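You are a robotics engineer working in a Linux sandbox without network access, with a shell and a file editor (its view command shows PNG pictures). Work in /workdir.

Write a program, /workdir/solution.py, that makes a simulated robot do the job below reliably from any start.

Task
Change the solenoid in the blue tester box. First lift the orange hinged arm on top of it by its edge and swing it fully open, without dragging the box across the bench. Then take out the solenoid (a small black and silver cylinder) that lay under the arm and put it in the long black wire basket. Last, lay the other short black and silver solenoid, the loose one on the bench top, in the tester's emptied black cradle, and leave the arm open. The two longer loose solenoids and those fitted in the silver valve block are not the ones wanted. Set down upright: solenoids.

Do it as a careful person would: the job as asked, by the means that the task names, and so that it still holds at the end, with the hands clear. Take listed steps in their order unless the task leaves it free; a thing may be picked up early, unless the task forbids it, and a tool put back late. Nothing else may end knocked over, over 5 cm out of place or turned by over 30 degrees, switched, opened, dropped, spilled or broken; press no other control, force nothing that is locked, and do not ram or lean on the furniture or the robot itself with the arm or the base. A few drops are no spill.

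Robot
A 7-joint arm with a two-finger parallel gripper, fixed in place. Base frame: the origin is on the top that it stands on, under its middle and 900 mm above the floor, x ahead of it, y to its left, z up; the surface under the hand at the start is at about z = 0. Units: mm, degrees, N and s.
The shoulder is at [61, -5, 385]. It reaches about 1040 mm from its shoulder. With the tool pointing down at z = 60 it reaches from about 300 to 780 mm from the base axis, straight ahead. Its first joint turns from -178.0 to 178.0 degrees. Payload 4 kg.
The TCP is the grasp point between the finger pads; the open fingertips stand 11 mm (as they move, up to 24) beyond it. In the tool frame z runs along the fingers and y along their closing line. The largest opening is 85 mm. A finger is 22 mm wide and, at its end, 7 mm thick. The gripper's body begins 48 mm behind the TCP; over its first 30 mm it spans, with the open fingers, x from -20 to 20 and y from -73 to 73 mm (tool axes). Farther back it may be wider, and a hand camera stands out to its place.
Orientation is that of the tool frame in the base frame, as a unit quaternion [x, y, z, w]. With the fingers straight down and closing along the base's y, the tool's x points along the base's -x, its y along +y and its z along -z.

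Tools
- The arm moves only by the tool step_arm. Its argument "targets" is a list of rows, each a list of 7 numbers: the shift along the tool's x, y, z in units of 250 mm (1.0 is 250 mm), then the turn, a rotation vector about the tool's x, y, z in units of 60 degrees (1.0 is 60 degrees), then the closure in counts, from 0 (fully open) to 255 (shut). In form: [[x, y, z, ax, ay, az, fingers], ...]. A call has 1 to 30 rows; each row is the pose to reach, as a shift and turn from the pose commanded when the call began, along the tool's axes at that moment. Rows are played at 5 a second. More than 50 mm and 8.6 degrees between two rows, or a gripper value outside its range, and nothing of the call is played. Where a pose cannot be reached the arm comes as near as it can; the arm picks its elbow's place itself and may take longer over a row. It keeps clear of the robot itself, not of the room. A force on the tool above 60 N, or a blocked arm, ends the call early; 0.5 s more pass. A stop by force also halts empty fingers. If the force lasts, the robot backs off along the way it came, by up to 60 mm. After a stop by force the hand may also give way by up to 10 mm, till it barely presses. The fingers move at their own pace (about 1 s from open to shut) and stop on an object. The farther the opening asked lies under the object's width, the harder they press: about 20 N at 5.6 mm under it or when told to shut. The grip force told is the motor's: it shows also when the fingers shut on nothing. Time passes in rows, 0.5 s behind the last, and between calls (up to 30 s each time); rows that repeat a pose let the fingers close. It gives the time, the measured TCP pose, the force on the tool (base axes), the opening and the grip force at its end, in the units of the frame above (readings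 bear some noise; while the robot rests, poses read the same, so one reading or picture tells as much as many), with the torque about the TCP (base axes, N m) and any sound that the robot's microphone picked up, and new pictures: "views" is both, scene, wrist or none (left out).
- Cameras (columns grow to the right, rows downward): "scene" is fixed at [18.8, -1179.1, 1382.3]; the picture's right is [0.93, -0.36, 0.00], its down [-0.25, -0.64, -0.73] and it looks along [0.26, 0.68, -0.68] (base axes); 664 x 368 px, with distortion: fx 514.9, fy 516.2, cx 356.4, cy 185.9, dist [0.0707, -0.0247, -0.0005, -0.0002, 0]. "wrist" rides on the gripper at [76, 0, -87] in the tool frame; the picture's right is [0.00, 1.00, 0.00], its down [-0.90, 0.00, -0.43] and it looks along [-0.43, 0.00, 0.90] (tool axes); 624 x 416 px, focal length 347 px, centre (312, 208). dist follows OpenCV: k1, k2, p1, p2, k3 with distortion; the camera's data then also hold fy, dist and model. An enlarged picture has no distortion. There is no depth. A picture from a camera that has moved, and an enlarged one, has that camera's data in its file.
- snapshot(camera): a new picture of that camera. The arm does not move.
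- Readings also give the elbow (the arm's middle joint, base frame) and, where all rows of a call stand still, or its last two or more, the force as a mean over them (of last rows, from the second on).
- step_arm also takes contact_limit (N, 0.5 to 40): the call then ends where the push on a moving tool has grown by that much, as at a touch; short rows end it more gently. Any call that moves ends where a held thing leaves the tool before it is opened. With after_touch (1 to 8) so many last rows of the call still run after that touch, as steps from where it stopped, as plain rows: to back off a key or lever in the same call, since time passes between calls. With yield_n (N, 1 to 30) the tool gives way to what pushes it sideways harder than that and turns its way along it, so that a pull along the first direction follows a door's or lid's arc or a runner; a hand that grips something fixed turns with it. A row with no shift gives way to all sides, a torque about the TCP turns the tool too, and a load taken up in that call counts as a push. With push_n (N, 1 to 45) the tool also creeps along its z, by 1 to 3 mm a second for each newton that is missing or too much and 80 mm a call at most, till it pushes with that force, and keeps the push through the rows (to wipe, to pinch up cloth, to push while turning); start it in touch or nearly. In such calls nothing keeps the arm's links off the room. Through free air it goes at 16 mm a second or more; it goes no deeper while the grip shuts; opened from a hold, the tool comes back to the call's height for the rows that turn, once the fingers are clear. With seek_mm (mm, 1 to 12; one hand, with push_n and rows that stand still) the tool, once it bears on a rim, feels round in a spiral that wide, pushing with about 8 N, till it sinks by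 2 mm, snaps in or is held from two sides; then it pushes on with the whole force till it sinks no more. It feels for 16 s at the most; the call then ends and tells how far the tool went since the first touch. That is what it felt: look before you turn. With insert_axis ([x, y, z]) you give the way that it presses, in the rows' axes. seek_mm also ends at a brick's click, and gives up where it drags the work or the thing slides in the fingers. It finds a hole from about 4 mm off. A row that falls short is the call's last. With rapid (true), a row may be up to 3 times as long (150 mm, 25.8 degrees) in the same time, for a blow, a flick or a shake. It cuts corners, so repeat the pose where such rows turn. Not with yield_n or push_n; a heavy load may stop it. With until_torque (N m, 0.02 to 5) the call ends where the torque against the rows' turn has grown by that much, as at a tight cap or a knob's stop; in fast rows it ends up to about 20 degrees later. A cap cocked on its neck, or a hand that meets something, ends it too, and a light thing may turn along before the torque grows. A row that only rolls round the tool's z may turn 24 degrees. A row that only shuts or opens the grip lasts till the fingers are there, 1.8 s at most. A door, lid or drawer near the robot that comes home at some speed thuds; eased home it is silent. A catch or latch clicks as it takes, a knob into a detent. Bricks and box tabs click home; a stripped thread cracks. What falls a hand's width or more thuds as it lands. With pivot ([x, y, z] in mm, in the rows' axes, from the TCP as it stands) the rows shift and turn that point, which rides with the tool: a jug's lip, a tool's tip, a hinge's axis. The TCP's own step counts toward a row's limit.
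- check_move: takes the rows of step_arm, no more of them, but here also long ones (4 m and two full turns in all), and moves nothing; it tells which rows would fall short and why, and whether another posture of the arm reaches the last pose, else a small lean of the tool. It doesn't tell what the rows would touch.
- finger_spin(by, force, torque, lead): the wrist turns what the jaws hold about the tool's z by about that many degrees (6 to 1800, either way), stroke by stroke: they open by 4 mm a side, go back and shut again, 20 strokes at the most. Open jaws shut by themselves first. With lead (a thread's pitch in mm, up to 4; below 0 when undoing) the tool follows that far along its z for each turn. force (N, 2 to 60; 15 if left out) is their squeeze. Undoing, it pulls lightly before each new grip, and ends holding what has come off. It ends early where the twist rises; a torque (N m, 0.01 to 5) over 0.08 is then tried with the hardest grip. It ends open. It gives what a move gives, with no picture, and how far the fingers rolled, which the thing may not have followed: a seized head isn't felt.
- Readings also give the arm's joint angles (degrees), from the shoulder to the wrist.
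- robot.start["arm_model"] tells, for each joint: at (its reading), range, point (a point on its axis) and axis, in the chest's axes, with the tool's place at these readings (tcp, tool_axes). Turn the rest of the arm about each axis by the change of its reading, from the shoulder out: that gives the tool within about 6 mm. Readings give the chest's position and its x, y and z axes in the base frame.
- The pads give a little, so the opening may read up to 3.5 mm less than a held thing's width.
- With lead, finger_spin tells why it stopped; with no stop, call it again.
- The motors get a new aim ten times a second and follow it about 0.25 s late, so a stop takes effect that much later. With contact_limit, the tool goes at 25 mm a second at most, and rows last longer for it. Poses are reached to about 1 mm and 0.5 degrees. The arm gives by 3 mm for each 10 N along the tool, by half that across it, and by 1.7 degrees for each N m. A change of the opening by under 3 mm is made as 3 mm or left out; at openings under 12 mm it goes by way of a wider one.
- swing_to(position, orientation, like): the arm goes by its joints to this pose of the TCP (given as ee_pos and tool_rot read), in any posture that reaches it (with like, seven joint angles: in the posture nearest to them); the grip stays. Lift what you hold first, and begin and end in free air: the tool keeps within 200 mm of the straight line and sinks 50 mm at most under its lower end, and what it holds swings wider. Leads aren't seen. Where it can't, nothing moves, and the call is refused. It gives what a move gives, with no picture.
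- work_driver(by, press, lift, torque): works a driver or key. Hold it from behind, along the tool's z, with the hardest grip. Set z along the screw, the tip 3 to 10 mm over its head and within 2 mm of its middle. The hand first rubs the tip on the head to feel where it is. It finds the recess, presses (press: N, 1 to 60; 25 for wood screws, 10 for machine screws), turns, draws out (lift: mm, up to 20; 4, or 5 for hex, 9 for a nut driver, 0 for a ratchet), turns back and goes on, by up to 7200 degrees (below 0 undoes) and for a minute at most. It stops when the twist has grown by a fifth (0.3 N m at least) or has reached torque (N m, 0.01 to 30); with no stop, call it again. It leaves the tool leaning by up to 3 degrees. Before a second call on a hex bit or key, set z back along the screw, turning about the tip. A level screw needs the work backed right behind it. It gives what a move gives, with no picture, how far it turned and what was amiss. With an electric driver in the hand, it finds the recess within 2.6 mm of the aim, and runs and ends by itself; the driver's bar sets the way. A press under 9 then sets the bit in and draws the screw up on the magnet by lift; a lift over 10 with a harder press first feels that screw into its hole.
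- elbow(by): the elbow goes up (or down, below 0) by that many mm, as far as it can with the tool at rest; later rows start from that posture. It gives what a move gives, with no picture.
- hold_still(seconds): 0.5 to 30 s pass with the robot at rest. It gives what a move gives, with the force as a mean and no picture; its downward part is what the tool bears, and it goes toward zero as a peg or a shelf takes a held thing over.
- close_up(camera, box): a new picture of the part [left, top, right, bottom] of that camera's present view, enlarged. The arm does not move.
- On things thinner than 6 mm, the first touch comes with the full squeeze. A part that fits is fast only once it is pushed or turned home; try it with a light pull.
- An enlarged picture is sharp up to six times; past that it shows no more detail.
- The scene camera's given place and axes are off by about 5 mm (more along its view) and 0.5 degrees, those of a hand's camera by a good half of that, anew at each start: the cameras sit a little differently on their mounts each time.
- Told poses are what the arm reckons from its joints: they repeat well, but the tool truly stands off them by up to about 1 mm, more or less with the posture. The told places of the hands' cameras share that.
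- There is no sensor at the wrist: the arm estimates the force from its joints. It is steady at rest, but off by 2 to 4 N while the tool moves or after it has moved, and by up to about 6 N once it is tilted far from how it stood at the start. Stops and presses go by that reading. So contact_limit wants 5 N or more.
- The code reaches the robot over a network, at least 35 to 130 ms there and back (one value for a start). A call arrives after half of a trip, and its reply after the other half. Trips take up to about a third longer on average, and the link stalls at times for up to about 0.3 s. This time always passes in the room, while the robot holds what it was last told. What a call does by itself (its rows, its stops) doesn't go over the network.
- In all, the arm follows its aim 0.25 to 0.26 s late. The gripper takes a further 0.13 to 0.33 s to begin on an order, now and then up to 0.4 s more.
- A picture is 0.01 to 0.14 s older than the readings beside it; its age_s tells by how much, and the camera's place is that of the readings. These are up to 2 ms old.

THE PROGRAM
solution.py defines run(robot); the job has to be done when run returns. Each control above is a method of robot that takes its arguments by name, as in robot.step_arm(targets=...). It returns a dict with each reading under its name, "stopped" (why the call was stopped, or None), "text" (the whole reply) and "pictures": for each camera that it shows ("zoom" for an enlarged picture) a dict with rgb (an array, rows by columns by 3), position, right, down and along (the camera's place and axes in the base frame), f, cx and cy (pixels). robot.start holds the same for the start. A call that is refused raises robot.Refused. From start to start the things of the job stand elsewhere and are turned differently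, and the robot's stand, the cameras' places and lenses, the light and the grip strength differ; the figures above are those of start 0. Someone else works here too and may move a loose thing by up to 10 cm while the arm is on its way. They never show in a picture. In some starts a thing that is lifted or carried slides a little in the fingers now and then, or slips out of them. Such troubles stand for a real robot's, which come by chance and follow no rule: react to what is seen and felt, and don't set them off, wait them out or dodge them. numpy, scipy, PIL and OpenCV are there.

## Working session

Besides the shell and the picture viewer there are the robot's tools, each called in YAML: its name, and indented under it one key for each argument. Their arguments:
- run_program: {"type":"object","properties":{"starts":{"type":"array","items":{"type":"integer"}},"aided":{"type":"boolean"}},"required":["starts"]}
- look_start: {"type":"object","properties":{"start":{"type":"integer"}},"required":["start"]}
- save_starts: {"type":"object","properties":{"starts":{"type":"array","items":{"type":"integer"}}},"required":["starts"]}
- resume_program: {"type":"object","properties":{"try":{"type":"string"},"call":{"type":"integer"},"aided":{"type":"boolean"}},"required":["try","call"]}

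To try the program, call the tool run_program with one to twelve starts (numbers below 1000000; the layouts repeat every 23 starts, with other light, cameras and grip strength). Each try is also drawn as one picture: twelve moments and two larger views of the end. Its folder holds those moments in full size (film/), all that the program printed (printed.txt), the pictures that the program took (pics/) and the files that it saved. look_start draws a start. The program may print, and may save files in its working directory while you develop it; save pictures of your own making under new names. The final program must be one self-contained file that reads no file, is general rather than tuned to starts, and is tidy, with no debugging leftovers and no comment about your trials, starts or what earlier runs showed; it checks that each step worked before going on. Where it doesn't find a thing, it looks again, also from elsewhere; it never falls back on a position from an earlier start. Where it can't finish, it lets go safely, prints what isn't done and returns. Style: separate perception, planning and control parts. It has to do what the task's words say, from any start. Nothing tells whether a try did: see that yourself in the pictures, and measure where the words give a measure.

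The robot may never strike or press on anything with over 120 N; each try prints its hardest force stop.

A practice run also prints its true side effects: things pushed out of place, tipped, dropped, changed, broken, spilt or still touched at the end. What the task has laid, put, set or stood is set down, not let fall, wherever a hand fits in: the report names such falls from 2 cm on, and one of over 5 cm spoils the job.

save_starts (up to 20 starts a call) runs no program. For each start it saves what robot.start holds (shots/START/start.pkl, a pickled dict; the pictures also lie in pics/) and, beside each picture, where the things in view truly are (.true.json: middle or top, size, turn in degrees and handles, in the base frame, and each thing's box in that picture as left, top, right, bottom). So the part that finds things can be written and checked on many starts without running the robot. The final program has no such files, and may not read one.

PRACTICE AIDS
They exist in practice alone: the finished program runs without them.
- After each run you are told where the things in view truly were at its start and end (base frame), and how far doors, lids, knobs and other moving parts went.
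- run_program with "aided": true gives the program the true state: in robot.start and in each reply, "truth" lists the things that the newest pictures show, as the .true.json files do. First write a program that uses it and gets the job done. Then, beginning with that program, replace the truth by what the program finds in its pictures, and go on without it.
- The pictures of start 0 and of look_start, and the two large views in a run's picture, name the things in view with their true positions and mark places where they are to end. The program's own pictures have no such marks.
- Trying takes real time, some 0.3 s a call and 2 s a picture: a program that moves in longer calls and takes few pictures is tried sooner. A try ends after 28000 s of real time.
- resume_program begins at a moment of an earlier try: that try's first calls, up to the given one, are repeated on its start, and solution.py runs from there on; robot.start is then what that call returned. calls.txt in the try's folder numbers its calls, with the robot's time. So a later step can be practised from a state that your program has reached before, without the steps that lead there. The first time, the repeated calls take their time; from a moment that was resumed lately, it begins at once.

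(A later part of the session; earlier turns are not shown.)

```bash
cd /workdir/dev; cat p5_plan.py | sed -n 1,330p
```

```text
# ======================================================================================
# Planning
# ======================================================================================

TRAVEL_HEIGHT = 250.0


class Kinematics:
    """The arm in its elbow-up posture, with the upper arm untwisted."""
    LIMITS = np.array([172, 122, 170, 143, 170, 114, 171])
    STRETCH_MARGIN, LEAST_WRIST_BEND = 5.0, 10.0

    def __init__(self, start):
        model = start["arm_model"]
        chest = Pose(np.array(start["chest position"]), np.array(start["chest axes"]).T)
        joints = chest.to_world(model["point"] + [model["tcp"]])
        self.shoulder = np.append(joints[0, :2], joints[1, 2])
        self.upper, self.fore, self.hand = (np.linalg.norm(joints[k + 2] - joints[k]) for k in (1, 3, 5))
        self.stretch = self.upper + self.fore - self.STRETCH_MARGIN

    def bearing(self, point):
        return azimuth(point - self.shoulder)

    def radius(self, point):
        return np.linalg.norm((point - self.shoulder)[:2])

    def polar(self, bearing, radius, z):
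        return self.shoulder * [1, 1, 0] + heading(bearing) * radius + UP * z

    def joints(self, tool):
        """Joint angles for a tool pose; None if it is out of reach or close to a limit."""
        wrist = tool.p - self.hand * tool.R[:, 2] - self.shoulder
        distance = np.linalg.norm(wrist)
        if not abs(self.upper - self.fore) < distance <= self.stretch:
            return None
        elbow = np.arccos((distance ** 2 - self.upper ** 2 - self.fore ** 2) / (2 * self.upper * self.fore))
        lift = np.arccos(wrist[2] / distance) - np.arctan2(self.fore * np.sin(elbow), self.upper + self.fore * np.cos(elbow))
        rest = (turn(UP, azimuth(wrist)) @ turn(Y, np.degrees(lift + elbow))).T @ tool.R @ np.diag([-1, -1, 1])
        angles = np.array([azimuth(wrist), np.degrees(lift), 0, np.degrees(elbow), -azimuth(rest[:, 2]),
                           np.degrees(np.arccos(np.clip(rest[2, 2], -1, 1))), -azimuth([-rest[2, 0], rest[2, 1]])])
        return angles if (np.abs(angles) <= self.LIMITS).all() and angles[5] >= self.LEAST_WRIST_BEND else None

    def reaches(self, *tools):
        return all(self.joints(tool) is not None for tool in tools)

    def spin(self, tool):
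        """The tool's turn about its own z, from where its x points away from the shoulder."""
        return self.to_polar(tool)[5]

    def to_polar(self, tool):
        """A pose as [bearing, radius, z] of the wrist, the lean (2) and the spin; none of them wraps in use."""
        wrist = tool.p - self.hand * tool.R[:, 2]
        local = turn(UP, -self.bearing(wrist)) @ tool.R
        lean = unit(np.cross(-UP, local[:, 2])) * np.degrees(np.arccos(np.clip(-local[2, 2], -1, 1)))
        spin = azimuth(Rotation.from_rotvec(-lean, degrees=True).apply(local[:, 0]))
        return np.array([self.bearing(wrist), self.radius(wrist), wrist[2], lean[0], lean[1], spin])

    def from_polar(self, values):
        bearing, radius, z, lean_x, lean_y, spin = values
        R = turn(UP, bearing) @ Rotation.from_rotvec([lean_x, lean_y, 0], degrees=True).as_matrix() @ pointing_down(spin)
        return Pose(self.polar(bearing, radius, z) + self.hand * R[:, 2], R)

    def raised(self, tool, z):
        """The tool brought up to this height, drawn towards the shoulder as far as the arm's reach asks."""
        tool = tool.at_height(max(z, tool.p[2]))
        wrist = tool.p - self.hand * tool.R[:, 2] - self.shoulder
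        excess = np.linalg.norm(wrist[:2]) - np.sqrt(max((self.stretch - 1) ** 2 - wrist[2] ** 2, 0))
        return tool.moved(-max(excess, 0) * heading(azimuth(wrist)))

    def home(self, bearing):
        return Pose(self.polar(bearing, 380, 400), pointing_down(bearing))

    def route(self, start, goal):
        """Poses from start to goal at travel height that keep the wrist within its turn.
        They run straight, except where they have to go round the base."""
        first, last = (self.to_polar(self.raised(tool, TRAVEL_HEIGHT)) for tool in (start, goal))
        stages = np.linspace(first, last, 13)
        swept = np.sin(np.radians(np.linspace(0, np.clip(abs(last[0] - first[0]), 1, 160), 13)))
        stages[:, 1] = np.maximum(swept[-1] / (swept[::-1] / first[1] + swept / last[1]), min(first[1], last[1], 430))
        return [*map(self.from_polar, stages), goal]


def in_steps(start, waypoints, mm, degrees):
    """Evenly paced poses through the waypoints, at most `mm` and `degrees` apart, slower at both ends."""
    poses = [start, *waypoints]
    lengths = [max(np.linalg.norm(b.p - a.p) / mm, angle_between(a.R, b.R) / degrees, 1e-6) for a, b in zip(poses, poses[1:])]
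    marks = np.concatenate([[0], np.cumsum(lengths)])
    count = int(np.ceil(marks[-1]))
    pace = np.ones(count) if count < 4 else np.concatenate([[0.5], np.ones(count - 1), [0.5]])
    steps = []
    for mark in np.cumsum(pace) / pace.sum() * marks[-1]:
        k = min(np.searchsorted(marks, mark), len(lengths))
        a, b, share = poses[k - 1], poses[k], (mark - marks[k - 1]) / lengths[k - 1]
        swing = Rotation.from_rotvec(Rotation.from_matrix(a.R.T @ b.R).as_rotvec() * share).as_matrix()
        steps.append(Pose(a.p + (b.p - a.p) * share, a.R @ swing))
    return steps


@dataclass(frozen=True)
class Fork:
    """The fingers as a loose fork round the orange arm's free edge, beside its knob."""
    skew: float
    OPENING, BESIDE_KNOB, BITE = 40.0, 30.0, 12.0

    def at(self, angle, depth=BITE, gap=0.0):
        """The tool in the tester's frame, with the edge `depth` inside the fork and `gap` off the lower finger."""
        lean = turn(X, np.interp(angle, (40, Tester.ARM_OPEN), (30, -5))) @ pointing_down(0)
        edge = Tester.arm_points([self.BESIDE_KNOB, Tester.ARM_LENGTH, -Tester.ARM_HALF_THICKNESS], angle)
        R = lean @ turn(Y, -self.skew)
        return Pose(edge + lean[:, 2] * depth - R[:, 2] * Hand.fingertip(self.OPENING) - R[:, 1] * (self.OPENING / 2 - gap), R)

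    def path(self, angle):
        """From before the edge at this angle, onto it, and round to just short of the arm's stop."""
        sweep = [self.at(each) for each in np.linspace(angle, Tester.ARM_OPEN - 3, 27)]
        return [self.at(angle, -25, 3), self.at(angle, self.BITE - 1, 3), *sweep]


@dataclass(frozen=True)
class Grip:
    """A way to hold a solenoid."""
    centre: float         # along the solenoid, midway between the pads
    width: float
    hold: float           # from the TCP out to the solenoid's axis
    across: bool = False  # whether the fingers close across its axis, not along it
    play: float = 14.0    # how much wider than that they open

    @staticmethod
    def by_ends(kind, depth):
        """The hand can lean far to either side, and so roll the solenoid upright. The fingers reach `depth` past its axis."""
        return Grip(kind.middle[0], kind.length, Hand.fingertip(kind.length) - depth)

    @staticmethod
    def by_shoulders(kind):
        """By the can's two faces, above the nozzle: less firm, but the solenoid hangs out beyond the fingertips."""
        width = kind.FRONT - kind.back
        return Grip(kind.FRONT - width / 2, width, Hand.fingertip(width) + kind.NOZZLE_RADIUS + 1)

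    @staticmethod
    def by_block(kind):
        """An upright solenoid hangs out farther still like this."""
        return Grip(0.0, kind.BLOCK_LENGTH, Hand.fingertip(kind.BLOCK_LENGTH) + kind.RADIUS + 1)

    @staticmethod
    def by_can(kind, depth, play=14.0):
        """For a solenoid with an end that the fingers cannot get at."""
        return Grip(-18.5, 2 * kind.RADIUS, Hand.fingertip(2 * kind.RADIUS) - depth, True, play)

    @staticmethod
    def by_nozzle(kind):
        """For a solenoid that stands on its back."""
        return Grip(kind.FRONT + 3, 2 * kind.NOZZLE_RADIUS, Hand.fingertip(2 * kind.NOZZLE_RADIUS), True, 18.0)

    @property
    def opening(self):
        return self.width + self.play

    def held(self, side, lean):
        """The solenoid's pose in the tool frame, with the hand leaning about its axis; `side` says which way round."""
        R = turn(UP, 90 * self.across) @ turn(Y, lean) @ np.column_stack([side * Y, side * X, -UP])
        return Pose(UP * self.hold - R[:, 0] * self.centre, R)

    def tools(self, pose, side, rows):
        """Origins and axes of the tool on a lying solenoid, for rows of [twist about the vertical, tip towards
        the nozzle, lean about the axis, offset along the pads]. A finger on the nozzle's side keeps its depth."""
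        level, square = pose.turned(X, -roll_of(pose)), self.held(side, 0).inverse()
        pivot = X * (self.centre + (0 if self.across else self.width / 2))
        swings = Rotation.from_euler("ZYX", rows[:, :3] * [1, -1, 1], degrees=True).as_matrix()
        arms = square.p - pivot + rows[:, 3:] * (X if self.across else Y)
        return level.to_world(pivot + np.einsum("nij,nj->ni", swings, arms)), level.R @ swings @ square.R

    def misfit(self, row):
        """A cost for pads that do not close squarely on the solenoid."""
        return 4 * np.abs(row[0]) + (0.2 if self.across else 2.5) * np.abs(row[1]) + 3 * np.abs(row[3])

    def held_after(self, pose, side, row):
        """The solenoid's pose in the tool frame once the pads have squared it up."""
        p, R = self.tools(pose, side, np.array([row * [0, self.across, 1, 1]]))
        return Pose(p[0], R[0]).inverse() * pose


@dataclass(frozen=True)
class SetDown:
    """A way into the basket: waypoints from above the rim down, and the gap left under the solenoid."""
    path: list
    gap: float
    pitch: float
    lean: float

    def moved(self, shift):
        return replace(self, path=[pose.moved(shift) for pose in self.path])


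@dataclass(frozen=True)
class Grasp:
    grip: Grip
    tool: Pose
    held: Pose
    set_down: SetDown = None

    def following(self, planned, seen):
        """Carried over to a slightly different pose of the solenoid, keeping the hand's lean."""
        swing = turn(UP, Rotation.from_matrix(seen.R @ planned.R.T).as_rotvec(degrees=True)[2])
        centre = X * self.grip.centre
        return replace(self, tool=Pose(seen.to_world(centre) + swing @ (self.tool.p - planned.to_world(centre)),
                                       swing @ self.tool.R))


@dataclass(frozen=True)
class Stroke:
    """A fingertip's way over the back of a lying can, which rolls along under it."""
    opening: float
    start: Pose
    end: Pose
    PRESS = 2.5

    @staticmethod
    def tools(kind, level, distance, opening, side, rows):
        """The strokes that roll a can this far along its y, for rows of [twist, tip, lean, place on the can (2)].
        An open hand uses the finger at the -x end of the frame that `level` is given in.

        Returns the tool's origins at the start and the end, its axes, and by how much the contact is amiss."""
        gap, tip = opening / 2, Hand.fingertip(opening)
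        inner = gap if opening else -7
        face = lattice(np.linspace(-11, 11, 9), -side * np.linspace(inner, gap + 7, 5), [tip])
        bulge = lattice((-11, 11), -side * np.array([gap if opening else -13, gap + 13]), [tip - 6])
        R = Rotation.from_euler("ZYX", rows[:, :3], degrees=True).as_matrix() @ pointing_down(90 * side)
        on_can = lambda points: (points - face.mean(0)) @ R.transpose(0, 2, 1) @ level.R + np.pad(rows[:, None, 3:], ((0, 0), (0, 0), (0, 1)))
        x, y, z = np.moveaxis(on_can(face), -1, 0)
        origins, faults = [], [on_can(np.vstack([face, bulge]))[..., 0].max(1) - kind.COPPER_TABS[..., 0].min() + 1]
        for share in (0, 1):
            aside = np.abs(y + distance * (share - 0.5)) + 3 * np.maximum(kind.back + 3 - x, 0)
            heights = np.sqrt(np.maximum(kind.RADIUS ** 2 - aside ** 2, 0)) - np.maximum(aside - kind.RADIUS, 0) - z
            middles = np.column_stack([rows[:, 3], rows[:, 4] + distance * (2 * share - 0.5), heights.max(1)])
            origins.append(level.to_world(middles) - R @ face.mean(0))
            faults.append(aside[np.arange(len(rows)), heights.argmax(1)] - 0.55 * kind.RADIUS)
        return origins, R, faults


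def lift_over_rim(positions, orientations, boxes, margin):
    """How far each tool pose (in the basket's frame) has to rise for these boxes to pass down clear of the walls."""
    rings = [rectangle_outline(Basket.HALF_LENGTH + out, Basket.HALF_WIDTH + out, Basket.RIM, 6)
             for out in (-1 - margin, Basket.WIRE + margin)]
    hooks = lattice((-162, 162), (-40, -33, 33, 40), [Basket.RIM])
    rim = np.vstack(rings + [hooks])
    rim = rim[np.abs(rim[:, 0] - positions[:, 0].mean()) < 140 + np.ptp(positions[:, 0]) / 2]
    starts = ((rim - positions[:, None]) @ orientations).astype(np.float32)
    upward = np.where(np.abs(orientations[:, None, 2]) < 1e-4, 1e-4, orientations[:, None, 2]).astype(np.float32)
    lift = np.full(len(positions), -np.inf)
    for low, high in np.asarray(boxes, np.float32):
        one, other = (low - starts) / upward, (high - starts) / upward
        near, far = np.minimum(one, other), np.maximum(one, other)
        enter = np.maximum(np.maximum(near[..., 0], near[..., 1]), near[..., 2])
        leave = np.minimum(np.minimum(far[..., 0], far[..., 1]), far[..., 2])
        lift = np.maximum(lift, np.where(enter < leave, -enter, -np.inf).max(1, initial=-np.inf))
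    return lift


class Workplace:
    """What is known of the tester and the basket, and the poses planned from that."""
    MOST_LEAN, ROOM_BEHIND, WORK_RADIUS = 50.0, 270.0, 720.0

    def __init__(self, arm):
        self.arm, self.tester, self.basket = arm, None, None

    def near_end_first(self, basket):
        """The basket's pose with its x running away from the robot or to the robot's right."""
        return basket if basket.R[:, 0] @ heading(self.arm.bearing(basket.p) - 45) > 0 else basket.turned(UP, 180)

    # ---- where things lie ----

    def in_work_area(self, points):
        """Round the tester, on this side of its wall, and within the hand's reach."""
        x, y, _ = np.moveaxis(self.tester.to_local(points), -1, 0)
        from_base = np.hypot(points[..., 0], points[..., 1])
        return (np.hypot(x, y) < self.WORK_RADIUS) & (y < self.ROOM_BEHIND + 45) & (from_base > 150) & (from_base < 900)

    def has_room_for_basket(self, points):
        """Round the tester but clear of it and of its wall, and within the arm's reach."""
        x, y, _ = np.moveaxis(self.tester.to_local(points), -1, 0)
        from_tester, from_base = np.hypot(x, y), np.hypot(points[..., 0], points[..., 1])
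        round_tester = (from_tester > 170) & (from_tester < self.WORK_RADIUS) & (y < self.ROOM_BEHIND)
        return round_tester & (from_base > 400) & (from_base < 1150)

    def in_basket(self, points):
        if self.basket is None:
            return False
        return (np.abs(self.basket.to_local(points)[..., :2]) < (Basket.HALF_LENGTH, Basket.HALF_WIDTH)).all(-1)

    def over_tester(self, points, half_size=(Tester.HALF_LENGTH, Tester.HALF_DEPTH)):
        return (np.abs(self.tester.to_local(points)[..., :2]) < half_size).all(-1)

    def resting(self, points):
        """The points at the height of the axis of a solenoid that lies there."""
        on_base = self.over_tester(points, (Tester.BASE_HALF_LENGTH, Tester.BASE_HALF_DEPTH))
        floor = np.select([on_base, self.over_tester(points), self.in_basket(points)],
                          [Tester.CRADLE_FLOOR, Tester.TOP, Basket.FLOOR])
        return points * [1, 1, 0] + UP * (floor[..., None] + Solenoid.RADIUS)

    def in_cradle(self, kind, pose):
        x, y, z = self.tester.to_local(pose.to_world(kind.middle))
        return (abs(x) < Tester.RAIL_HALF_LENGTH - kind.length / 2 + 2 and abs(y) < 6
                and abs(z - Tester.CRADLE_FLOOR - kind.RADIUS) < 4 and abs(wrap(pose.yaw - self.tester.yaw, 180)) < 12)

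    # ---- poses to look from ----

    def survey_poses(self):
        """High views that between them cover the bench round the robot."""
        return [Pose(self.arm.polar(bearing, 430, 400), pointing_down(bearing)).turned(Y, 20)
                for bearing in (0, -45, -90, 45, 90)]

    def overview(self, point):
        """A high pose that has this place well inside the hand camera's picture."""
        bearing = self.arm.bearing(point)
        return self.arm.raised(Pose(point * [1, 1, 0] + heading(bearing) * 30, pointing_down(bearing)), 360)

    def calibration_poses(self, point):
        """Three views of a place, turned and raised enough to tell the camera's errors from the place's own."""
        bearing = self.arm.bearing(point)
        return [Pose(point + UP * height - heading(bearing + spin) * back, pointing_down(bearing + spin))
                for spin, height, back in ((80, 110, 40), (0, 220, 20), (-80, 110, 40))]

    def views_from(self, basket, places, target, dips, mount):
        """Usable tool poses with the camera at these places of the basket's frame and the target above the fingers."""
        for eye in basket.to_world(places):
            ahead = unit(target - eye)
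            for swivel, dip in itertools.product((0, 25, 50), dips):
                right = turn(UP, -swivel) @ basket.R[:, 0]
                right = unit(right - ahead * (right @ ahead))
                tool = Pose(eye, np.column_stack([right, np.cross(ahead, right), ahead])).turned(X, -dip) * mount.inverse()
                if self.may_look_from(tool):
```

```bash
cd /workdir/dev; cat p5_plan.py | sed -n 331,640p
```

```text
                    yield tool

    def view_of_basket(self, basket, mount):
        """A reachable pose with the camera as nearly over the basket's middle as may be, and all of it in view."""
        rim = basket.to_world(rectangle_outline(Basket.HALF_LENGTH, Basket.HALF_WIDTH, Basket.RIM, 90))
        places = sorted(lattice(range(0, -301, -20), range(0, -121, -20), (410, 440, 470)),
                        key=lambda place: np.hypot(place[0], 3 * place[1]) + place[2])
        for tool in self.views_from(basket, places, rim.mean(0), (9, 3), mount):
            seen = (tool * mount).to_local(rim)
            if (np.abs(seen[:, :2] / seen[:, 2:]) < Hand.FIELD_OF_VIEW).all():
                return tool
        return None

    def view_into_basket(self, point, mount):
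        """A reachable pose with the camera as nearly over this part of the basket's floor as may be."""
        x = np.clip(self.basket.to_local(point)[0], -130, 130)
        places = sorted(lattice(x - np.arange(0, 301, 20), range(0, -61, -20), [370]),
                        key=lambda place: np.hypot(place[0] - x, 4 * place[1]))
        return next(self.views_from(self.basket, places, self.basket.to_world([x, 0, Basket.FLOOR]), [12], mount), None)

    def view_of(self, point, mount):
        """A pose at travel height or above that has this place in good view."""
        if self.in_basket(point):
            return self.view_into_basket(point, mount)
        for tool in self.views_round_tester(point):
            if self.arm.reaches(tool):
                return tool
        bearing, radius = self.arm.bearing(point), self.arm.radius(point)
        tool = Pose(self.arm.polar(bearing, max(radius - 30, 275), TRAVEL_HEIGHT), pointing_down(bearing))
        return self.off_the_wall(self.arm.raised(tool.turned(Y, np.clip((radius - 650) / 8, 0, 30)), TRAVEL_HEIGHT))

    def views_round_tester(self, point):
        """For a place on or close by the tester: poses from which neither its open arm nor its sides are in the way."""
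        half_size = np.array([Tester.HALF_LENGTH, Tester.HALF_DEPTH])
        if self.over_tester(point):
            yield Pose(self.tester.p + UP * TRAVEL_HEIGHT, pointing_down(self.tester.yaw - 90))
        elif self.over_tester(point, half_size + 45):
            local = self.tester.to_local(point)[:2]
            outwards = self.tester.yaw + azimuth(local - np.clip(local, -half_size, half_size))
            for aside in (0, 35, -35):
                yield Pose(np.append(point[:2], TRAVEL_HEIGHT), pointing_down(outwards + aside))

    def side_views(self, pose):
        """Poses at travel height that show a solenoid from either side."""
        offset = 0.35 * (TRAVEL_HEIGHT - pose.p[2])
        for side in (90, -90):
            tools = (Pose(pose.at_height(TRAVEL_HEIGHT).p + heading(yaw) * offset, pointing_down(yaw))
                     for yaw in pose.yaw + side + np.array([0, 25, -25]))
            yield from itertools.islice(filter(self.may_look_from, tools), 1)

    def search_views(self, point, mount):
        """Where to look for a solenoid that went missing at this point: (pose, middle of the area, its radius)."""
        areas = [(point, 150)] + [(thing.p, radius) for thing, radius in ((self.tester, 150), (self.basket, 150))
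                                  if np.linalg.norm((thing.p - point)[:2]) < 350]
        views = [(self.view_of(middle, mount), middle, radius) for middle, radius in areas]
        views.append((self.off_the_wall(self.overview(point)), point, 290))
        return [view for view in views if view[0] is not None and self.arm.reaches(view[0])]

    # ---- room for the hand ----

    def too_far_back(self, tool):
        """How far the hand goes beyond the room that it may use behind the tester, which is plugged into a wall there."""
        return max(self.tester.to_local(tool.to_world(hand_points(round(Hand.WIDEST))))[:, 1].max() - self.ROOM_BEHIND, 0)

    def off_the_wall(self, tool):
        return tool.moved(-self.too_far_back(tool) * self.tester.R[:, 1])

    def may_look_from(self, tool):
        return self.arm.reaches(tool) and not self.too_far_back(tool)

    def hand_is_clear(self, tool, opening):
        points = tool.to_world(hand_points(round(opening)))
        if points[:, 2].min() < (Basket.FLOOR if self.in_basket(tool.p) else 0) + 1:
            return False
        if not self.in_basket(tool.p) and self.too_far_back(tool):
            return False
        x, y, z = self.tester.to_local(points).T
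        behind_arm = (y - Tester.HINGE[1]) - (z - Tester.HINGE[2]) * np.tan(np.radians(Tester.ARM_OPEN - 90))
        if ((np.abs(x) < 57) & (behind_arm > -10) & (behind_arm < 30) & (z < Tester.HINGE[2] + Tester.ARM_LENGTH + 4)).any():
            return False
        if any(((np.abs(x) > x0) & (np.abs(x) < x1) & (y > y0) & (y < y1) & (z < top)).any()
               for (x0, x1), (y0, y1), top in Tester.KEEP_OUT):
            return False
        if self.basket is None or np.linalg.norm((tool.p - self.basket.p)[:2]) > 330:
            return True
        local = self.basket.inverse() * tool
        return lift_over_rim(local.p[None], local.R[None], Hand.boxes(opening), 1.0)[0] <= 0

    def above(self, tool):
        """Where the hand waits before it goes down to this pose."""
        return self.arm.raised(tool, Basket.RIM + 55) if self.in_basket(tool.p) else tool.moved(UP * 50)

    def admits(self, tool, grip):
        return (self.arm.reaches(tool, self.above(tool))
                and all(self.hand_is_clear(tool, opening) for opening in (grip.opening, grip.width)))

    # ---- opening the tester ----

    def plan_opening(self, angle):
        """The fork's path from this opening angle on; None if the robot cannot reach all of it."""
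        paths = ([self.tester * pose for pose in Fork(skew).path(angle)] for skew in (22, 11, 0))
        return next((path for path in paths if self.arm.reaches(*path)), None)

    # ---- into the cradle ----

    def cradle_poses(self, held):
        """Tool poses that lay a solenoid held like this in the cradle: (cost, tool), cheapest first.
        One that is held end on is set on its back's rim, half way over."""
        end, pitch, roll = lattice((0, 180), (0, -45), range(-180, 180, 5)).T
        axes = self.tester.R @ Rotation.from_euler("ZYX", np.column_stack([end, pitch, roll]), degrees=True).as_matrix()
        lean = np.degrees(np.arccos(np.clip(-axes[:, 2] @ held.R[2], -1, 1)))
        costs = 4 * np.abs(roll) + 10 * np.abs(pitch) + 0.3 * lean + 3 * np.maximum(lean - 35, 0) + end / 36
        heights = heading(np.abs(pitch))[:, :2] @ (Solenoid.RADIUS, NEW.length / 2)
        for index in np.argsort(costs):
            for gap in (0.5, 3.0, 6.0) if lean[index] <= self.MOST_LEAN else ():
                middle = self.tester.to_world(UP * (Tester.CRADLE_FLOOR + heights[index] + gap))
                yield costs[index], Pose(middle - axes[index] @ NEW.middle, axes[index]) * held.inverse()

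    def plan_laying(self, grip, held):
        """(cost, tool) of the best way into the cradle; the tool is None if there is none."""
        return next((option for option in self.cradle_poses(held) if self.admits(option[1], grip)), (np.inf, None))

    def grasps(self, kind, pose):
        """Ways to take a solenoid as it lies: (cost, grasp)."""
        free_lean = 35 if self.over_tester(pose.p) else 20  # off the tester, things unseen may stand close by
        leans, can_leans, can_tips = range(-50, 51, 5), range(-25, 26, 5), (0, -10, 10, -25, 25, -40, 40)
        for (extra, grip, *angles), side in itertools.product((
                (0, Grip.by_ends(kind, 9), [0], [0], leans),
                (8, Grip.by_ends(kind, 7), [0], [0], leans),
                (16, Grip.by_ends(kind, 5), range(-12, 13, 6), range(-10, 16, 5), leans),
                (110, Grip.by_shoulders(kind), range(-12, 13, 6), range(0, 16, 5), leans),
                (150, Grip.by_can(kind, 5), (0, -10, 10), can_tips, can_leans),
                (150, Grip.by_can(kind, 5, play=28), (-22, 22, -35, 35), can_tips, can_leans),
                (260, Grip.by_can(kind, 2), (0, -10, 10), can_tips, can_leans)), (1, -1)):
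            rows = lattice(*angles, [0])
            for row, tool in zip(rows, map(Pose, *grip.tools(pose, side, rows))):
                slant = np.degrees(np.arccos(np.clip(-tool.R[2, 2], -1, 1)))
                yield (extra + grip.misfit(row) + 0.3 * slant + 5 * max(slant - free_lean, 0)
                       + 0.2 * max(abs(self.arm.spin(tool)) - 120, 0)), Grasp(grip, tool, grip.held_after(pose, side, row))

    def grasps_on_end(self, kind, pose):
        """Ways to take a standing solenoid; best with the fingers to either side of its block."""
        grip = Grip.by_nozzle(kind)
        for spin, slant in lattice(range(-180, 180, 15), range(-20, 21, 10)):
            R = pointing_down(azimuth(pose.R[:, 2]) + spin) @ turn(Y, slant)
            tool = Pose(pose.to_world(X * (grip.centre + 0.2 * abs(slant))) - R[:, 2] * grip.hold, R)
            yield 2 * abs(slant) + abs(wrap(spin, 180)), Grasp(grip, tool, tool.inverse() * pose)

    def grasps_in_basket(self, kind, pose):
        """The hand only just fits into the basket, so here each way to take a solenoid is searched for."""
        roll = roll_of(pose)
        ways = [(0, Grip.by_ends(kind, 3), (-14, -8, -40, -7), (14, 22, 40, 7)),
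                (40, Grip.by_shoulders(kind), (-20, -4, -40, -9), (20, 22, 40, 9)),
                (80, Grip.by_can(kind, 3, play=36), (-45, -40, -40, -6), (45, 40, 40, 8))]
        if abs(roll) < 70:
            ways.append((100, Grip.by_block(kind), (-22, -5, max(roll - 48, -40), -9), (22, 16, min(roll + 48, 40), 9)))
        for (extra, grip, lowest, highest), side in itertools.product(ways, (1, -1)):

            def score(rows):
                p, R = grip.tools(self.basket.inverse() * pose, side, rows)
                excess = np.maximum.reduce([self.lowest_in_basket(grip, p, R, Hand.boxes(grip.opening), 1.5) - p[:, 2],
                                            self.overreach(p, R), (lowest - rows).max(1), (rows - highest).max(1)])
                return -grip.misfit(rows.T) - 60 * np.maximum(excess, 0)

            for start in (-15, 15):
                row, value = evolve(score, (0, 5, start, 0), np.subtract(highest, lowest) / 4, 14, 120)
                if value > -grip.misfit(row) - 30:
                    tool = Pose(*(values[0] for values in grip.tools(pose, side, row[None])))
                    yield extra - value, Grasp(grip, tool, grip.held_after(pose, side, row))

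    def plan_grasp_for_cradle(self, kind, pose, missed):
        """The grasp from which the solenoid can be laid in the cradle most nearly upright, unlike any that missed."""
        grasps = self.grasps_on_end if stands_on_end(pose) else self.grasps_in_basket if self.in_basket(pose.p) else self.grasps
        options = [(cost + 120 * sum(is_near(grasp.tool, tool, 15, 25) for tool in missed), grasp)
                   for cost, grasp in grasps(kind, pose)]
        best, best_cost = None, np.inf
        for cost, grasp in sorted(options, key=lambda option: option[0]):
            if cost >= best_cost:
                break
            if cost + next(self.cradle_poses(grasp.held), [np.inf])[0] < best_cost and self.admits(grasp.tool, grasp.grip):
                cost += self.plan_laying(grasp.grip, grasp.held)[0]
                if cost < best_cost:
                    best, best_cost = grasp, cost
        DEBUG('grasp', best_cost, best and best.grip.width, best and self.arm.to_polar(best.tool)[3:])
        return best

    # ---- into the basket ----

    def lowest_in_basket(self, grip, positions, orientations, boxes, margin):
        """For tool poses in the basket's frame: the least height with the fingers off the floor and the boxes off the rim."""
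        pads = np.vstack([corners(box) for width in (grip.width, grip.opening) for box in Hand.fingers(width)[[0, 1, 4, 5]]])
        return np.maximum(Basket.FLOOR + 1.5 - (orientations[:, 2] @ pads.T).min(1),
                          positions[:, 2] + lift_over_rim(positions, orientations, boxes, margin))

    def overreach(self, positions, orientations):
        """For tool poses in the basket's frame: how far the arm's stretch or the wrist's turn would be exceeded."""
        wrists = positions - self.arm.hand * orientations[:, :, 2] - self.basket.to_local(self.arm.shoulder)
        spins = wrap(azimuth(orientations[:, :, 0].T) - azimuth(wrists.T))
        return np.maximum(np.linalg.norm(wrists, axis=1) - self.arm.stretch + 1, (np.abs(spins) - 164) / 5)

    def plan_set_down(self, kind, grip, held, any_roll=False):
        """The hand is about as wide as the basket and the arm near full stretch: search place, turn and lean
        for the least fall, well clear of the basket's end.

        With any_roll the grasp is still to be chosen, and will make up for the lean."""
        entry_shift, entry_height, half_way = -20 * X, Basket.RIM + 35, 80.0
        axis = held.to_world([[kind.back, 0, 0], [kind.FRONT, 0, 0]])
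        body = np.array([axis.min(0) - [13, 0, 12], axis.max(0) + [13, 0, 12]])
        boxes = np.vstack([Hand.boxes(grip.opening), [body]])

        def judge(rows):
            R = Rotation.from_euler("ZYX", rows[:, 2:], degrees=True).as_matrix() @ pointing_down(-90)
            p = np.column_stack([rows[:, :2], np.zeros(len(rows))]) - R[:, :, 2] * grip.hold
            rise, solenoid_up = R[:, 2], R[:, 2] @ held.R
            resting = Basket.FLOOR - (rise @ axis.T).min(1) + kind.RADIUS * np.sqrt(1 - solenoid_up[:, 0] ** 2)
            p[:, 2] = np.maximum(resting, self.lowest_in_basket(grip, p, R, boxes, 3.0))
            gap, pitch = p[:, 2] - resting, np.abs(rows[:, 3])
            roll = 0 if any_roll else np.abs(np.degrees(np.arctan2(solenoid_up[:, 1], solenoid_up[:, 2])))
            entry = p + entry_shift + UP * (entry_height - resting - gap + grip.hold)[:, None]
            overreach = np.max([self.overreach(place, R) for place in (p, p + UP * half_way, entry)], 0)
            cost = (gap * (1 + pitch / 15) + 0.35 * pitch + 0.08 * np.abs(rows[:, 4]) + 0.05 * np.abs(rows[:, 2])
                    + 0.3 * roll + 2 * np.maximum(roll - 3, 0) + 5 * np.maximum(overreach, 0)
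                    + 10 * np.maximum(np.abs(rows[:, 1]) - 28, 0) + 0.2 * np.maximum(np.abs(rows[:, 0]) - 70, 0))
            return cost, gap, p, R, entry

        random, best_row, best_cost = np.random.default_rng(0), None, np.inf
        for middle in ([-80, -10, 0, -3, 2], [-75, 10, 0, -12, 14]):
            spread = np.array([20, 10, 6, 8, 8])
            for _ in range(12):
                rows = middle + spread * random.standard_normal((160, 5))
                costs = judge(rows)[0]
                elite = rows[np.argsort(costs)[:16]]
                middle, spread = elite.mean(0), 0.4 * spread + 0.75 * elite.std(0)
                if costs.min() < best_cost:
                    best_row, best_cost = elite[0], costs.min()
        _, gap, p, R, entry = (values[0] for values in judge(best_row[None]))
        path = [self.basket * Pose(place, R) for place in (entry, p + UP * half_way, p)]
        DEBUG('set-down', grip.width, best_row, gap, best_cost)
        return SetDown(path, gap, abs(best_row[3]), best_row[4]) if self.arm.reaches(*path) else None

    def plan_stroke(self, kind, pose):
        """The longest stroke towards upright that the basket's walls and the arm's reach allow; None if there is none."""
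        local, roll = self.basket.inverse() * pose, roll_of(pose)
        level = Pose.flat(*local.p[:2], local.yaw, Basket.FLOOR + kind.RADIUS)
        inside = np.array([Basket.HALF_LENGTH, Basket.HALF_WIDTH]) - Basket.WIRE
        best, least_excess = None, 3.0
        for left in np.arange(0, abs(roll) - 14, 30):
            distance = np.radians(roll - np.sign(roll) * left) * kind.RADIUS
            if (np.abs(level.to_world(lattice((kind.back, kind.FRONT), distance + np.sign(roll) * np.array([kind.RADIUS]), [0]))[:, :2]) > inside + 3).any():
                continue
            for opening, side in itertools.product((0, 60, Hand.WIDEST), (1, -1)):
                fingers = np.vstack([corners(box) for box in Hand.fingers(opening)])

                def excess(rows):
                    origins, R, faults = Stroke.tools(kind, level, distance, opening, side, rows)
                    faults = [3 * fault for fault in faults] + [np.abs(rows[:, :3]).max(1) - 30]
                    for p in origins:
                        points = fingers @ R.transpose(0, 2, 1) + p[:, None]
                        faults += [(np.abs(points[..., :2]) - inside).max((1, 2)), Basket.FLOOR + 4 - points[..., 2].min(1),
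                                   lift_over_rim(p, R, Hand.boxes(opening)[8:], 1.5) * 0.7, 3 * self.overreach(p, R)]
                    return np.maximum(faults, 0).sum(0)

                row, value = evolve(lambda rows: -excess(rows) - 0.01 * np.abs(rows[:, :3]).sum(1),
                                    (0, 0, 0, -16, 0), (8, 8, 10, 4, 4), 14, 90)
                DEBUG('  stroke', left, opening, side, row, -value)
                if -value < least_excess:
                    origins, R, _ = Stroke.tools(kind, level, distance, opening, side, row[None])
                    start, end = (self.basket * Pose(p[0], R[0]) for p in origins)
                    if self.arm.reaches(start, end, self.above(start), self.above(end)):
                        best, least_excess = Stroke(opening, start, end), -value
                if least_excess < 0.6:
                    return best
        return best

    def plan_grasp_for_basket(self, kind, pose):
        """The firmest grasp of an upright solenoid in the cradle that leaves no more than a short fall in the basket.
        The camera faces away from the open arm."""
        side = 1 if (pose.R[:, 0] @ self.tester.R[:, 0]) < 0 else -1
        for grip, longest_fall in ((Grip.by_ends(kind, 8), 4.5), (Grip.by_ends(kind, 5), 5.5), (Grip.by_block(kind), 35)):
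            plan = self.plan_set_down(kind, grip, grip.held(side, 0), any_roll=True)
            if plan is not None and plan.gap + plan.pitch / 3 <= longest_fall:
                held = grip.held(side, plan.lean)
                return Grasp(grip, pose * held.inverse(), held, plan)
        return None


@functools.lru_cache(maxsize=None)
def hand_points(opening):
    """Points that fill the hand, closely on the fingers."""
    boxes = Hand.boxes(opening)
    steps = np.where(boxes[:, 1, 2] > 0, 4.0, 14.0)
    return np.vstack([lattice(*[np.linspace(low, high, int((high - low) / step) + 2) for low, high in box.T])
                      for box, step in zip(boxes, steps)])
```

```bash
cd /workdir/dev; cat p6_control.py; cat dbg.py res2.py dropb.py roll30.py
```

```text
# ======================================================================================
# Control
# ======================================================================================

class Setback(Exception):
    """A step did not work, and may be tried again."""


class Dropped(Setback):
    """The held solenoid has left the fingers."""


class Blocked(Setback):
    """The hand met something on its way."""


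class FellShort(Setback):
    """The arm did not get to a pose, with nothing in its way."""


class Failure(Exception):
    """The job cannot be finished."""


class Arm:
    """Moves the robot and takes its pictures."""
    ROWS_PER_CALL, TOUCH = 20, 7.0

    def __init__(self, robot):
        self.robot, self.reading = robot, robot.start
        self.kinematics = Kinematics(robot.start)
        self.first_tool = self.tool
        pictures = robot.start["pictures"]
        self.balance = {camera: WhiteBalance(pictures[camera]) for camera in ("scene", "wrist")}
        self.first_views = {camera: View(balance(pictures[camera])) for camera, balance in self.balance.items()}
        self.mount = self.tool.inverse() * self.first_views["wrist"].camera
        self.camera_error = np.zeros(6)
        self.closure, self.held_width, self.collisions = 0, None, 0

    @property
    def tool(self):
        return Pose(np.array(self.reading["ee_pos"], float), Rotation.from_quat(self.reading["tool_rot"]).as_matrix())

    @property
    def opening(self):
        return self.reading["grip_width"]

    # ---- moves ----

    def play(self, poses, **options):
        """One call of rows, given as poses in the base frame. Returns why it stopped, if it did."""
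        here = self.tool
        rows = [[*(here.to_local(pose.p) / 250).tolist(),
                 *(Rotation.from_matrix(here.R.T @ pose.R).as_rotvec(degrees=True) / 60).tolist(), self.closure]
                for pose in poses + poses[-1:]]
        try:
            self.reading = self.robot.step_arm(targets=rows, views="none", **options)
        except self.robot.Refused as refusal:
            raise FellShort(f"a move was refused ({refusal})") from refusal
        if self.reading["stopped"]: DEBUG('stop', self.reading["stopped"][:60], self.tool.p, self.reading["force"])
        self.check_hold()
        return self.reading["stopped"]

    def check_hold(self):
        if self.held_width is not None and ("left the tool" in (self.reading["stopped"] or "")
                                            or self.opening < self.held_width - 5):
            self.held_width = None
            raise Dropped("the solenoid slipped out of the fingers")

    def is_at(self, pose, mm, degrees):
        return is_near(self.tool, pose, mm, degrees)

    def move(self, waypoints, mm=35.0):
        """Through the waypoints to the last of them, `mm` a row; gently while something is held."""
        start = self.tool
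        poses = in_steps(start, waypoints, *((mm, 7.5) if self.held_width is None else (min(mm, 16.0), 5.0)))
        for first in range(0, len(poses), self.ROWS_PER_CALL):
            part = poses[first:first + self.ROWS_PER_CALL]
            stopped = self.play(part)
            if not stopped and not self.is_at(part[-1], 6, 3) and self.is_at(part[-1], 30, 10):
                DEBUG('lag', self.tool.p, part[-1].p, self.reading["joint angles"], self.reading["force"])
                stopped = self.play(in_steps(self.tool, part[-1:], 10, 3))
            if stopped:
                self.back_off([start, *poses])
                raise Blocked("the hand met something")
            if not self.is_at(part[-1], 9, 4):
                DEBUG('short', self.tool.p, part[-1].p, self.reading["joint angles"], self.reading["force"])
                raise FellShort("the arm could not get there")

    def back_off(self, way):
        """After a collision: two rows back along the way that led to it."""
        self.collisions += 1
        reached = np.argmin([np.linalg.norm(pose.p - self.tool.p) + 3 * angle_between(pose.R, self.tool.R) for pose in way])
        self.play(in_steps(self.tool, way[max(reached - 2, 0):max(reached, 1)][::-1], 15, 5)[:self.ROWS_PER_CALL])

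    def feel(self, waypoints, limit=TOUCH):
        """Slowly through the waypoints, stopping at a touch. Returns the way left to the last of them."""
        poses = in_steps(self.tool, waypoints, 5.0, 3.0)
        for first in range(0, len(poses), self.ROWS_PER_CALL):
            if self.play(poses[first:first + self.ROWS_PER_CALL], contact_limit=limit):
                break
        return float(np.linalg.norm(self.tool.p - waypoints[-1].p))

    def settle(self, goal):
        """Take out what a long move has left of its error."""
        if not self.is_at(goal, 1.0, 0.5):
            self.move([goal])

    def swing_directly(self, goal):
        joints = self.kinematics.joints(goal)
        if joints is None:
            raise FellShort("a pose is out of reach")
        try:
            self.reading = self.robot.swing_to(position=goal.p.tolist(), like=joints.tolist(),
                                               orientation=Rotation.from_matrix(goal.R).as_quat().tolist())
        except self.robot.Refused as refusal:
            raise FellShort(f"a swing was refused ({refusal})") from refusal
        self.check_hold()
        if self.reading["stopped"]:
            self.collisions += 1
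            raise Blocked("the hand met something")

    def swing(self, goal):
        """By the joints into the planning posture, in free air; by way of a high pose if no way leads there at once."""
        bearing = self.kinematics.bearing(self.tool.p)
        for by_way_of in ([], *([self.kinematics.home(bearing + aside)] for aside in (0, 30, -30))):
            with contextlib.suppress(FellShort):
                for pose in (*by_way_of, goal):
                    self.swing_directly(pose)
                return
            DEBUG('swing refused')
        raise FellShort("the arm found no way into its working posture")

    def unwind(self):
        """Back into the planning posture; high and close to the base, where the hand has room to swing out."""
        self.rise(TRAVEL_HEIGHT)
        home = self.kinematics.home(self.kinematics.bearing(self.tool.p))
        with contextlib.suppress(FellShort):
            self.move([Pose(home.p, self.tool.R)])
        self.swing(home)

    def travel(self, goal):
        """To a pose, by way of the travel height unless it is close by."""
        if self.is_at(goal, 1.0, 0.5):
            return
        if self.is_at(goal.at_height(self.tool.p[2]), 25, 20):
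            self.move([goal])
        else:
            if self.reading["joint angles"][5] < 0:
                self.unwind()
            try:
                self.move(self.kinematics.route(self.tool, goal))
            except FellShort:
                self.unwind()
                self.move(self.kinematics.route(self.tool, goal))
        self.settle(goal)

    def rise(self, z, mm=25.0):
        self.move([self.kinematics.raised(self.tool, z)], mm)

    # ---- fingers ----

    def set_opening(self, opening):
        self.held_width, self.closure = None, Hand.counts(opening)
        for _ in range(3):
            if abs(self.opening - opening) > 2.5:
                self.play([self.tool] * 3)

    def grip(self, width):
        """Close on something of this width, and check that it is there."""
        self.closure = Hand.counts(width - 10)
        self.play([self.tool] * 7)
        DEBUG('grip', self.opening, self.reading["grasp_force"])
        if not width - 4 < self.opening < width + 2.5:
            raise Setback(f"the fingers closed to {self.opening:.0f} mm instead of {width:.0f}")
        self.held_width = self.opening

    # ---- pictures ----

    def as_view(self, camera, picture):
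        picture = self.balance[camera](picture)
        if camera == "scene":
            return View(picture)
        return View(picture, self.camera_error, [self.tool.to_world(corners(box)) for box in Hand.fingers(self.opening)])

    def look(self, camera):
        return self.as_view(camera, self.robot.snapshot(camera=camera)["pictures"][camera])

    def close_up(self, camera, point, radius):
        """An enlarged view that shows `radius` mm round a point."""
        view = self.first_views[camera]
        if camera == "wrist":
            point = self.first_tool.to_world(self.tool.to_local(point))
        half = np.clip(radius * view.pixels_per_mm(point) / view.size[1], 1 / 12, 1 / 2) * view.size
        middle = np.clip(view.project(point), half, view.size - half)
        box = np.round([*(middle - half), *(middle + half)]).astype(int).tolist()
        return self.as_view(camera, self.robot.close_up(camera=camera, box=box)["pictures"]["zoom"])




import pickle as _pk, time as _tm
_L=[]; _T={}
def _f(a):
    if isinstance(a,(float,np.floating)): return f'{a:.2f}' if abs(a)<10 else f'{a:.1f}'
    if isinstance(a,(np.ndarray,list)): return '['+' '.join(f'{x:.1f}' for x in np.ravel(a))+']'
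    return str(a)
def DEBUG(*a):
    s=' '.join(_f(x) for x in a); _L.append(dict(msg=s)); open('debug.txt','a').write(s+'\n')
class _Spy:
    def __init__(s,r): s._r=r; s.start=r.start; s.Refused=r.Refused; s.n=0; s.keep('start',{},r.start)
    def keep(s,name,kw,o):
        _L.append(dict(name=name,n=s.n,kw=kw,o={k:v for k,v in o.items() if k!='pictures'},pics={k:{kk:(cv2.imencode('.png',vv)[1] if kk=='rgb' else vv) for kk,vv in p.items()} for k,p in (o.get('pictures') or {}).items()}))
        for t in o.get('truth') or []:
            if t['name'] in('spare solenoid','lock-up solenoid'):
                c=np.array(t['centre']); old=_T.get(t['name'])
                if old is None or np.linalg.norm(old[0]-c)>1.5 or abs(old[1]-t['tilt'])>2: DEBUG('   truth',t['name'][:5],c,t['yaw'],'tilt',t['tilt'],t['foot_top_z']); _T[t['name']]=(c,t['tilt'])
    def __getattr__(s,name):
        def f(**kw):
            if s.n>900: raise SystemExit('call budget')
            o=getattr(s._r,name)(**kw); s.n+=1
            if name in('snapshot','close_up'): DEBUG(f'  #{s.n} t={o.get("time_s")}',name,kw['camera'])
            s.keep(name,kw,o); return o
        return f
_run=run
def run(robot):
    try: _run(_Spy(robot))
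    finally: _pk.dump(_L,open('log.pkl','wb'))

import json as _json, glob as _glob
def _setup(robot):
    """Job state for a resumed try of a run without log; the try is recognised by the tester's and basket's truth."""
    now=robot.start
    T={t['name']:t for t in now.get('truth') or []}
    RUN,S=open('/workdir/dev/which.txt').read().split()
    start=_pk.load(open(f'/workdir/shots/{S}/start.pkl','rb')); robot.start=start; job=Job(robot); job.arm.reading={**start,**now}
    job.arm.reading=robot.hold_still(seconds=0.5)
    TT={t['name']:t for f in _glob.glob(f'/workdir/shots/{S}/pics/*.true.json') for t in (lambda d: d if isinstance(d,list) else d['things'])(_json.load(open(f)))}
    pics=[]
    for f in sorted(_glob.glob(f'/workdir/runs/{RUN}_start{S}/pics/*_zoom.json'))[:3]:
        p=_json.load(open(f)); p['rgb']=cv2.imread(f[:-5]+'.png')[:,:,::-1].copy(); pics.append(job.arm.balance['wrist'](p))
    t=TT['solenoid tester']; job.place.tester,job.arm.camera_error,mis=calibrate_on_tester(pics,Pose.flat(*t['centre'][:2],t['yaw']))
    DEBUG('tester', job.place.tester.p[:2], job.place.tester.yaw, job.arm.camera_error, mis)
    job.arm.set_opening(85); job.arm.rise(250)
    job.finder.measure_basket(); job.basket_in_doubt=False
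    job.last_seen[OLD]=job.place.basket.to_world([-90,0,16]); job.steps=job.steps[1:2]
    return job
def _run(robot):
    job=_setup(robot); job.run()

_g0=Workplace.plan_grasp_for_basket; _first=[1]; _drop=[1]
def _g(self,kind,pose):
    grasp=_g0(self,kind,pose)
    if _first:
        _first.pop(); side=1 if (pose.R[:,0]@self.tester.R[:,0])<0 else -1; lean=grasp.set_down.lean
        held=grasp.grip.held(side,lean-30 if lean>3 else lean+30); return replace(grasp,tool=pose*held.inverse(),held=held)
    return grasp
Workplace.plan_grasp_for_basket=_g
_go0=Job.go_over_basket
def _go(self,kind):
    if _drop:
        _drop.pop(); rng=np.random.default_rng(int(abs(self.arm.first_tool.p[0]*10+self.arm.first_tool.p[2]*1000)))
        self.arm.travel(self.grasp.set_down.path[0])
        t=self.arm.tool; goal=Pose(t.p+self.place.basket.R@[rng.uniform(-8,3),rng.uniform(-12,3),0],turn(UP,rng.uniform(-20,20))@t.R)
        with contextlib.suppress(Setback): self.arm.move([goal])
        self.arm.set_opening(self.grasp.grip.opening); DEBUG('TESTDROP')
        raise Dropped('test drop')
    return _go0(self,kind)
Job.go_over_basket=_go
def _run(robot):
    job=Job(robot); job.steps=job.steps[:2]; job.run()

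_g0=Workplace.plan_grasp_for_basket; _first=[1]
def _g(self,kind,pose):
    grasp=_g0(self,kind,pose)
    if _first:
        _first.pop(); side=1 if (pose.R[:,0]@self.tester.R[:,0])<0 else -1; lean=grasp.set_down.lean
        held=grasp.grip.held(side,lean-30 if lean>3 else lean+30); return replace(grasp,tool=pose*held.inverse(),held=held)
    return grasp
Workplace.plan_grasp_for_basket=_g
_job0=_run
def _run(robot):
    job=Job(robot); job.steps=job.steps[:2]; job.run()
```

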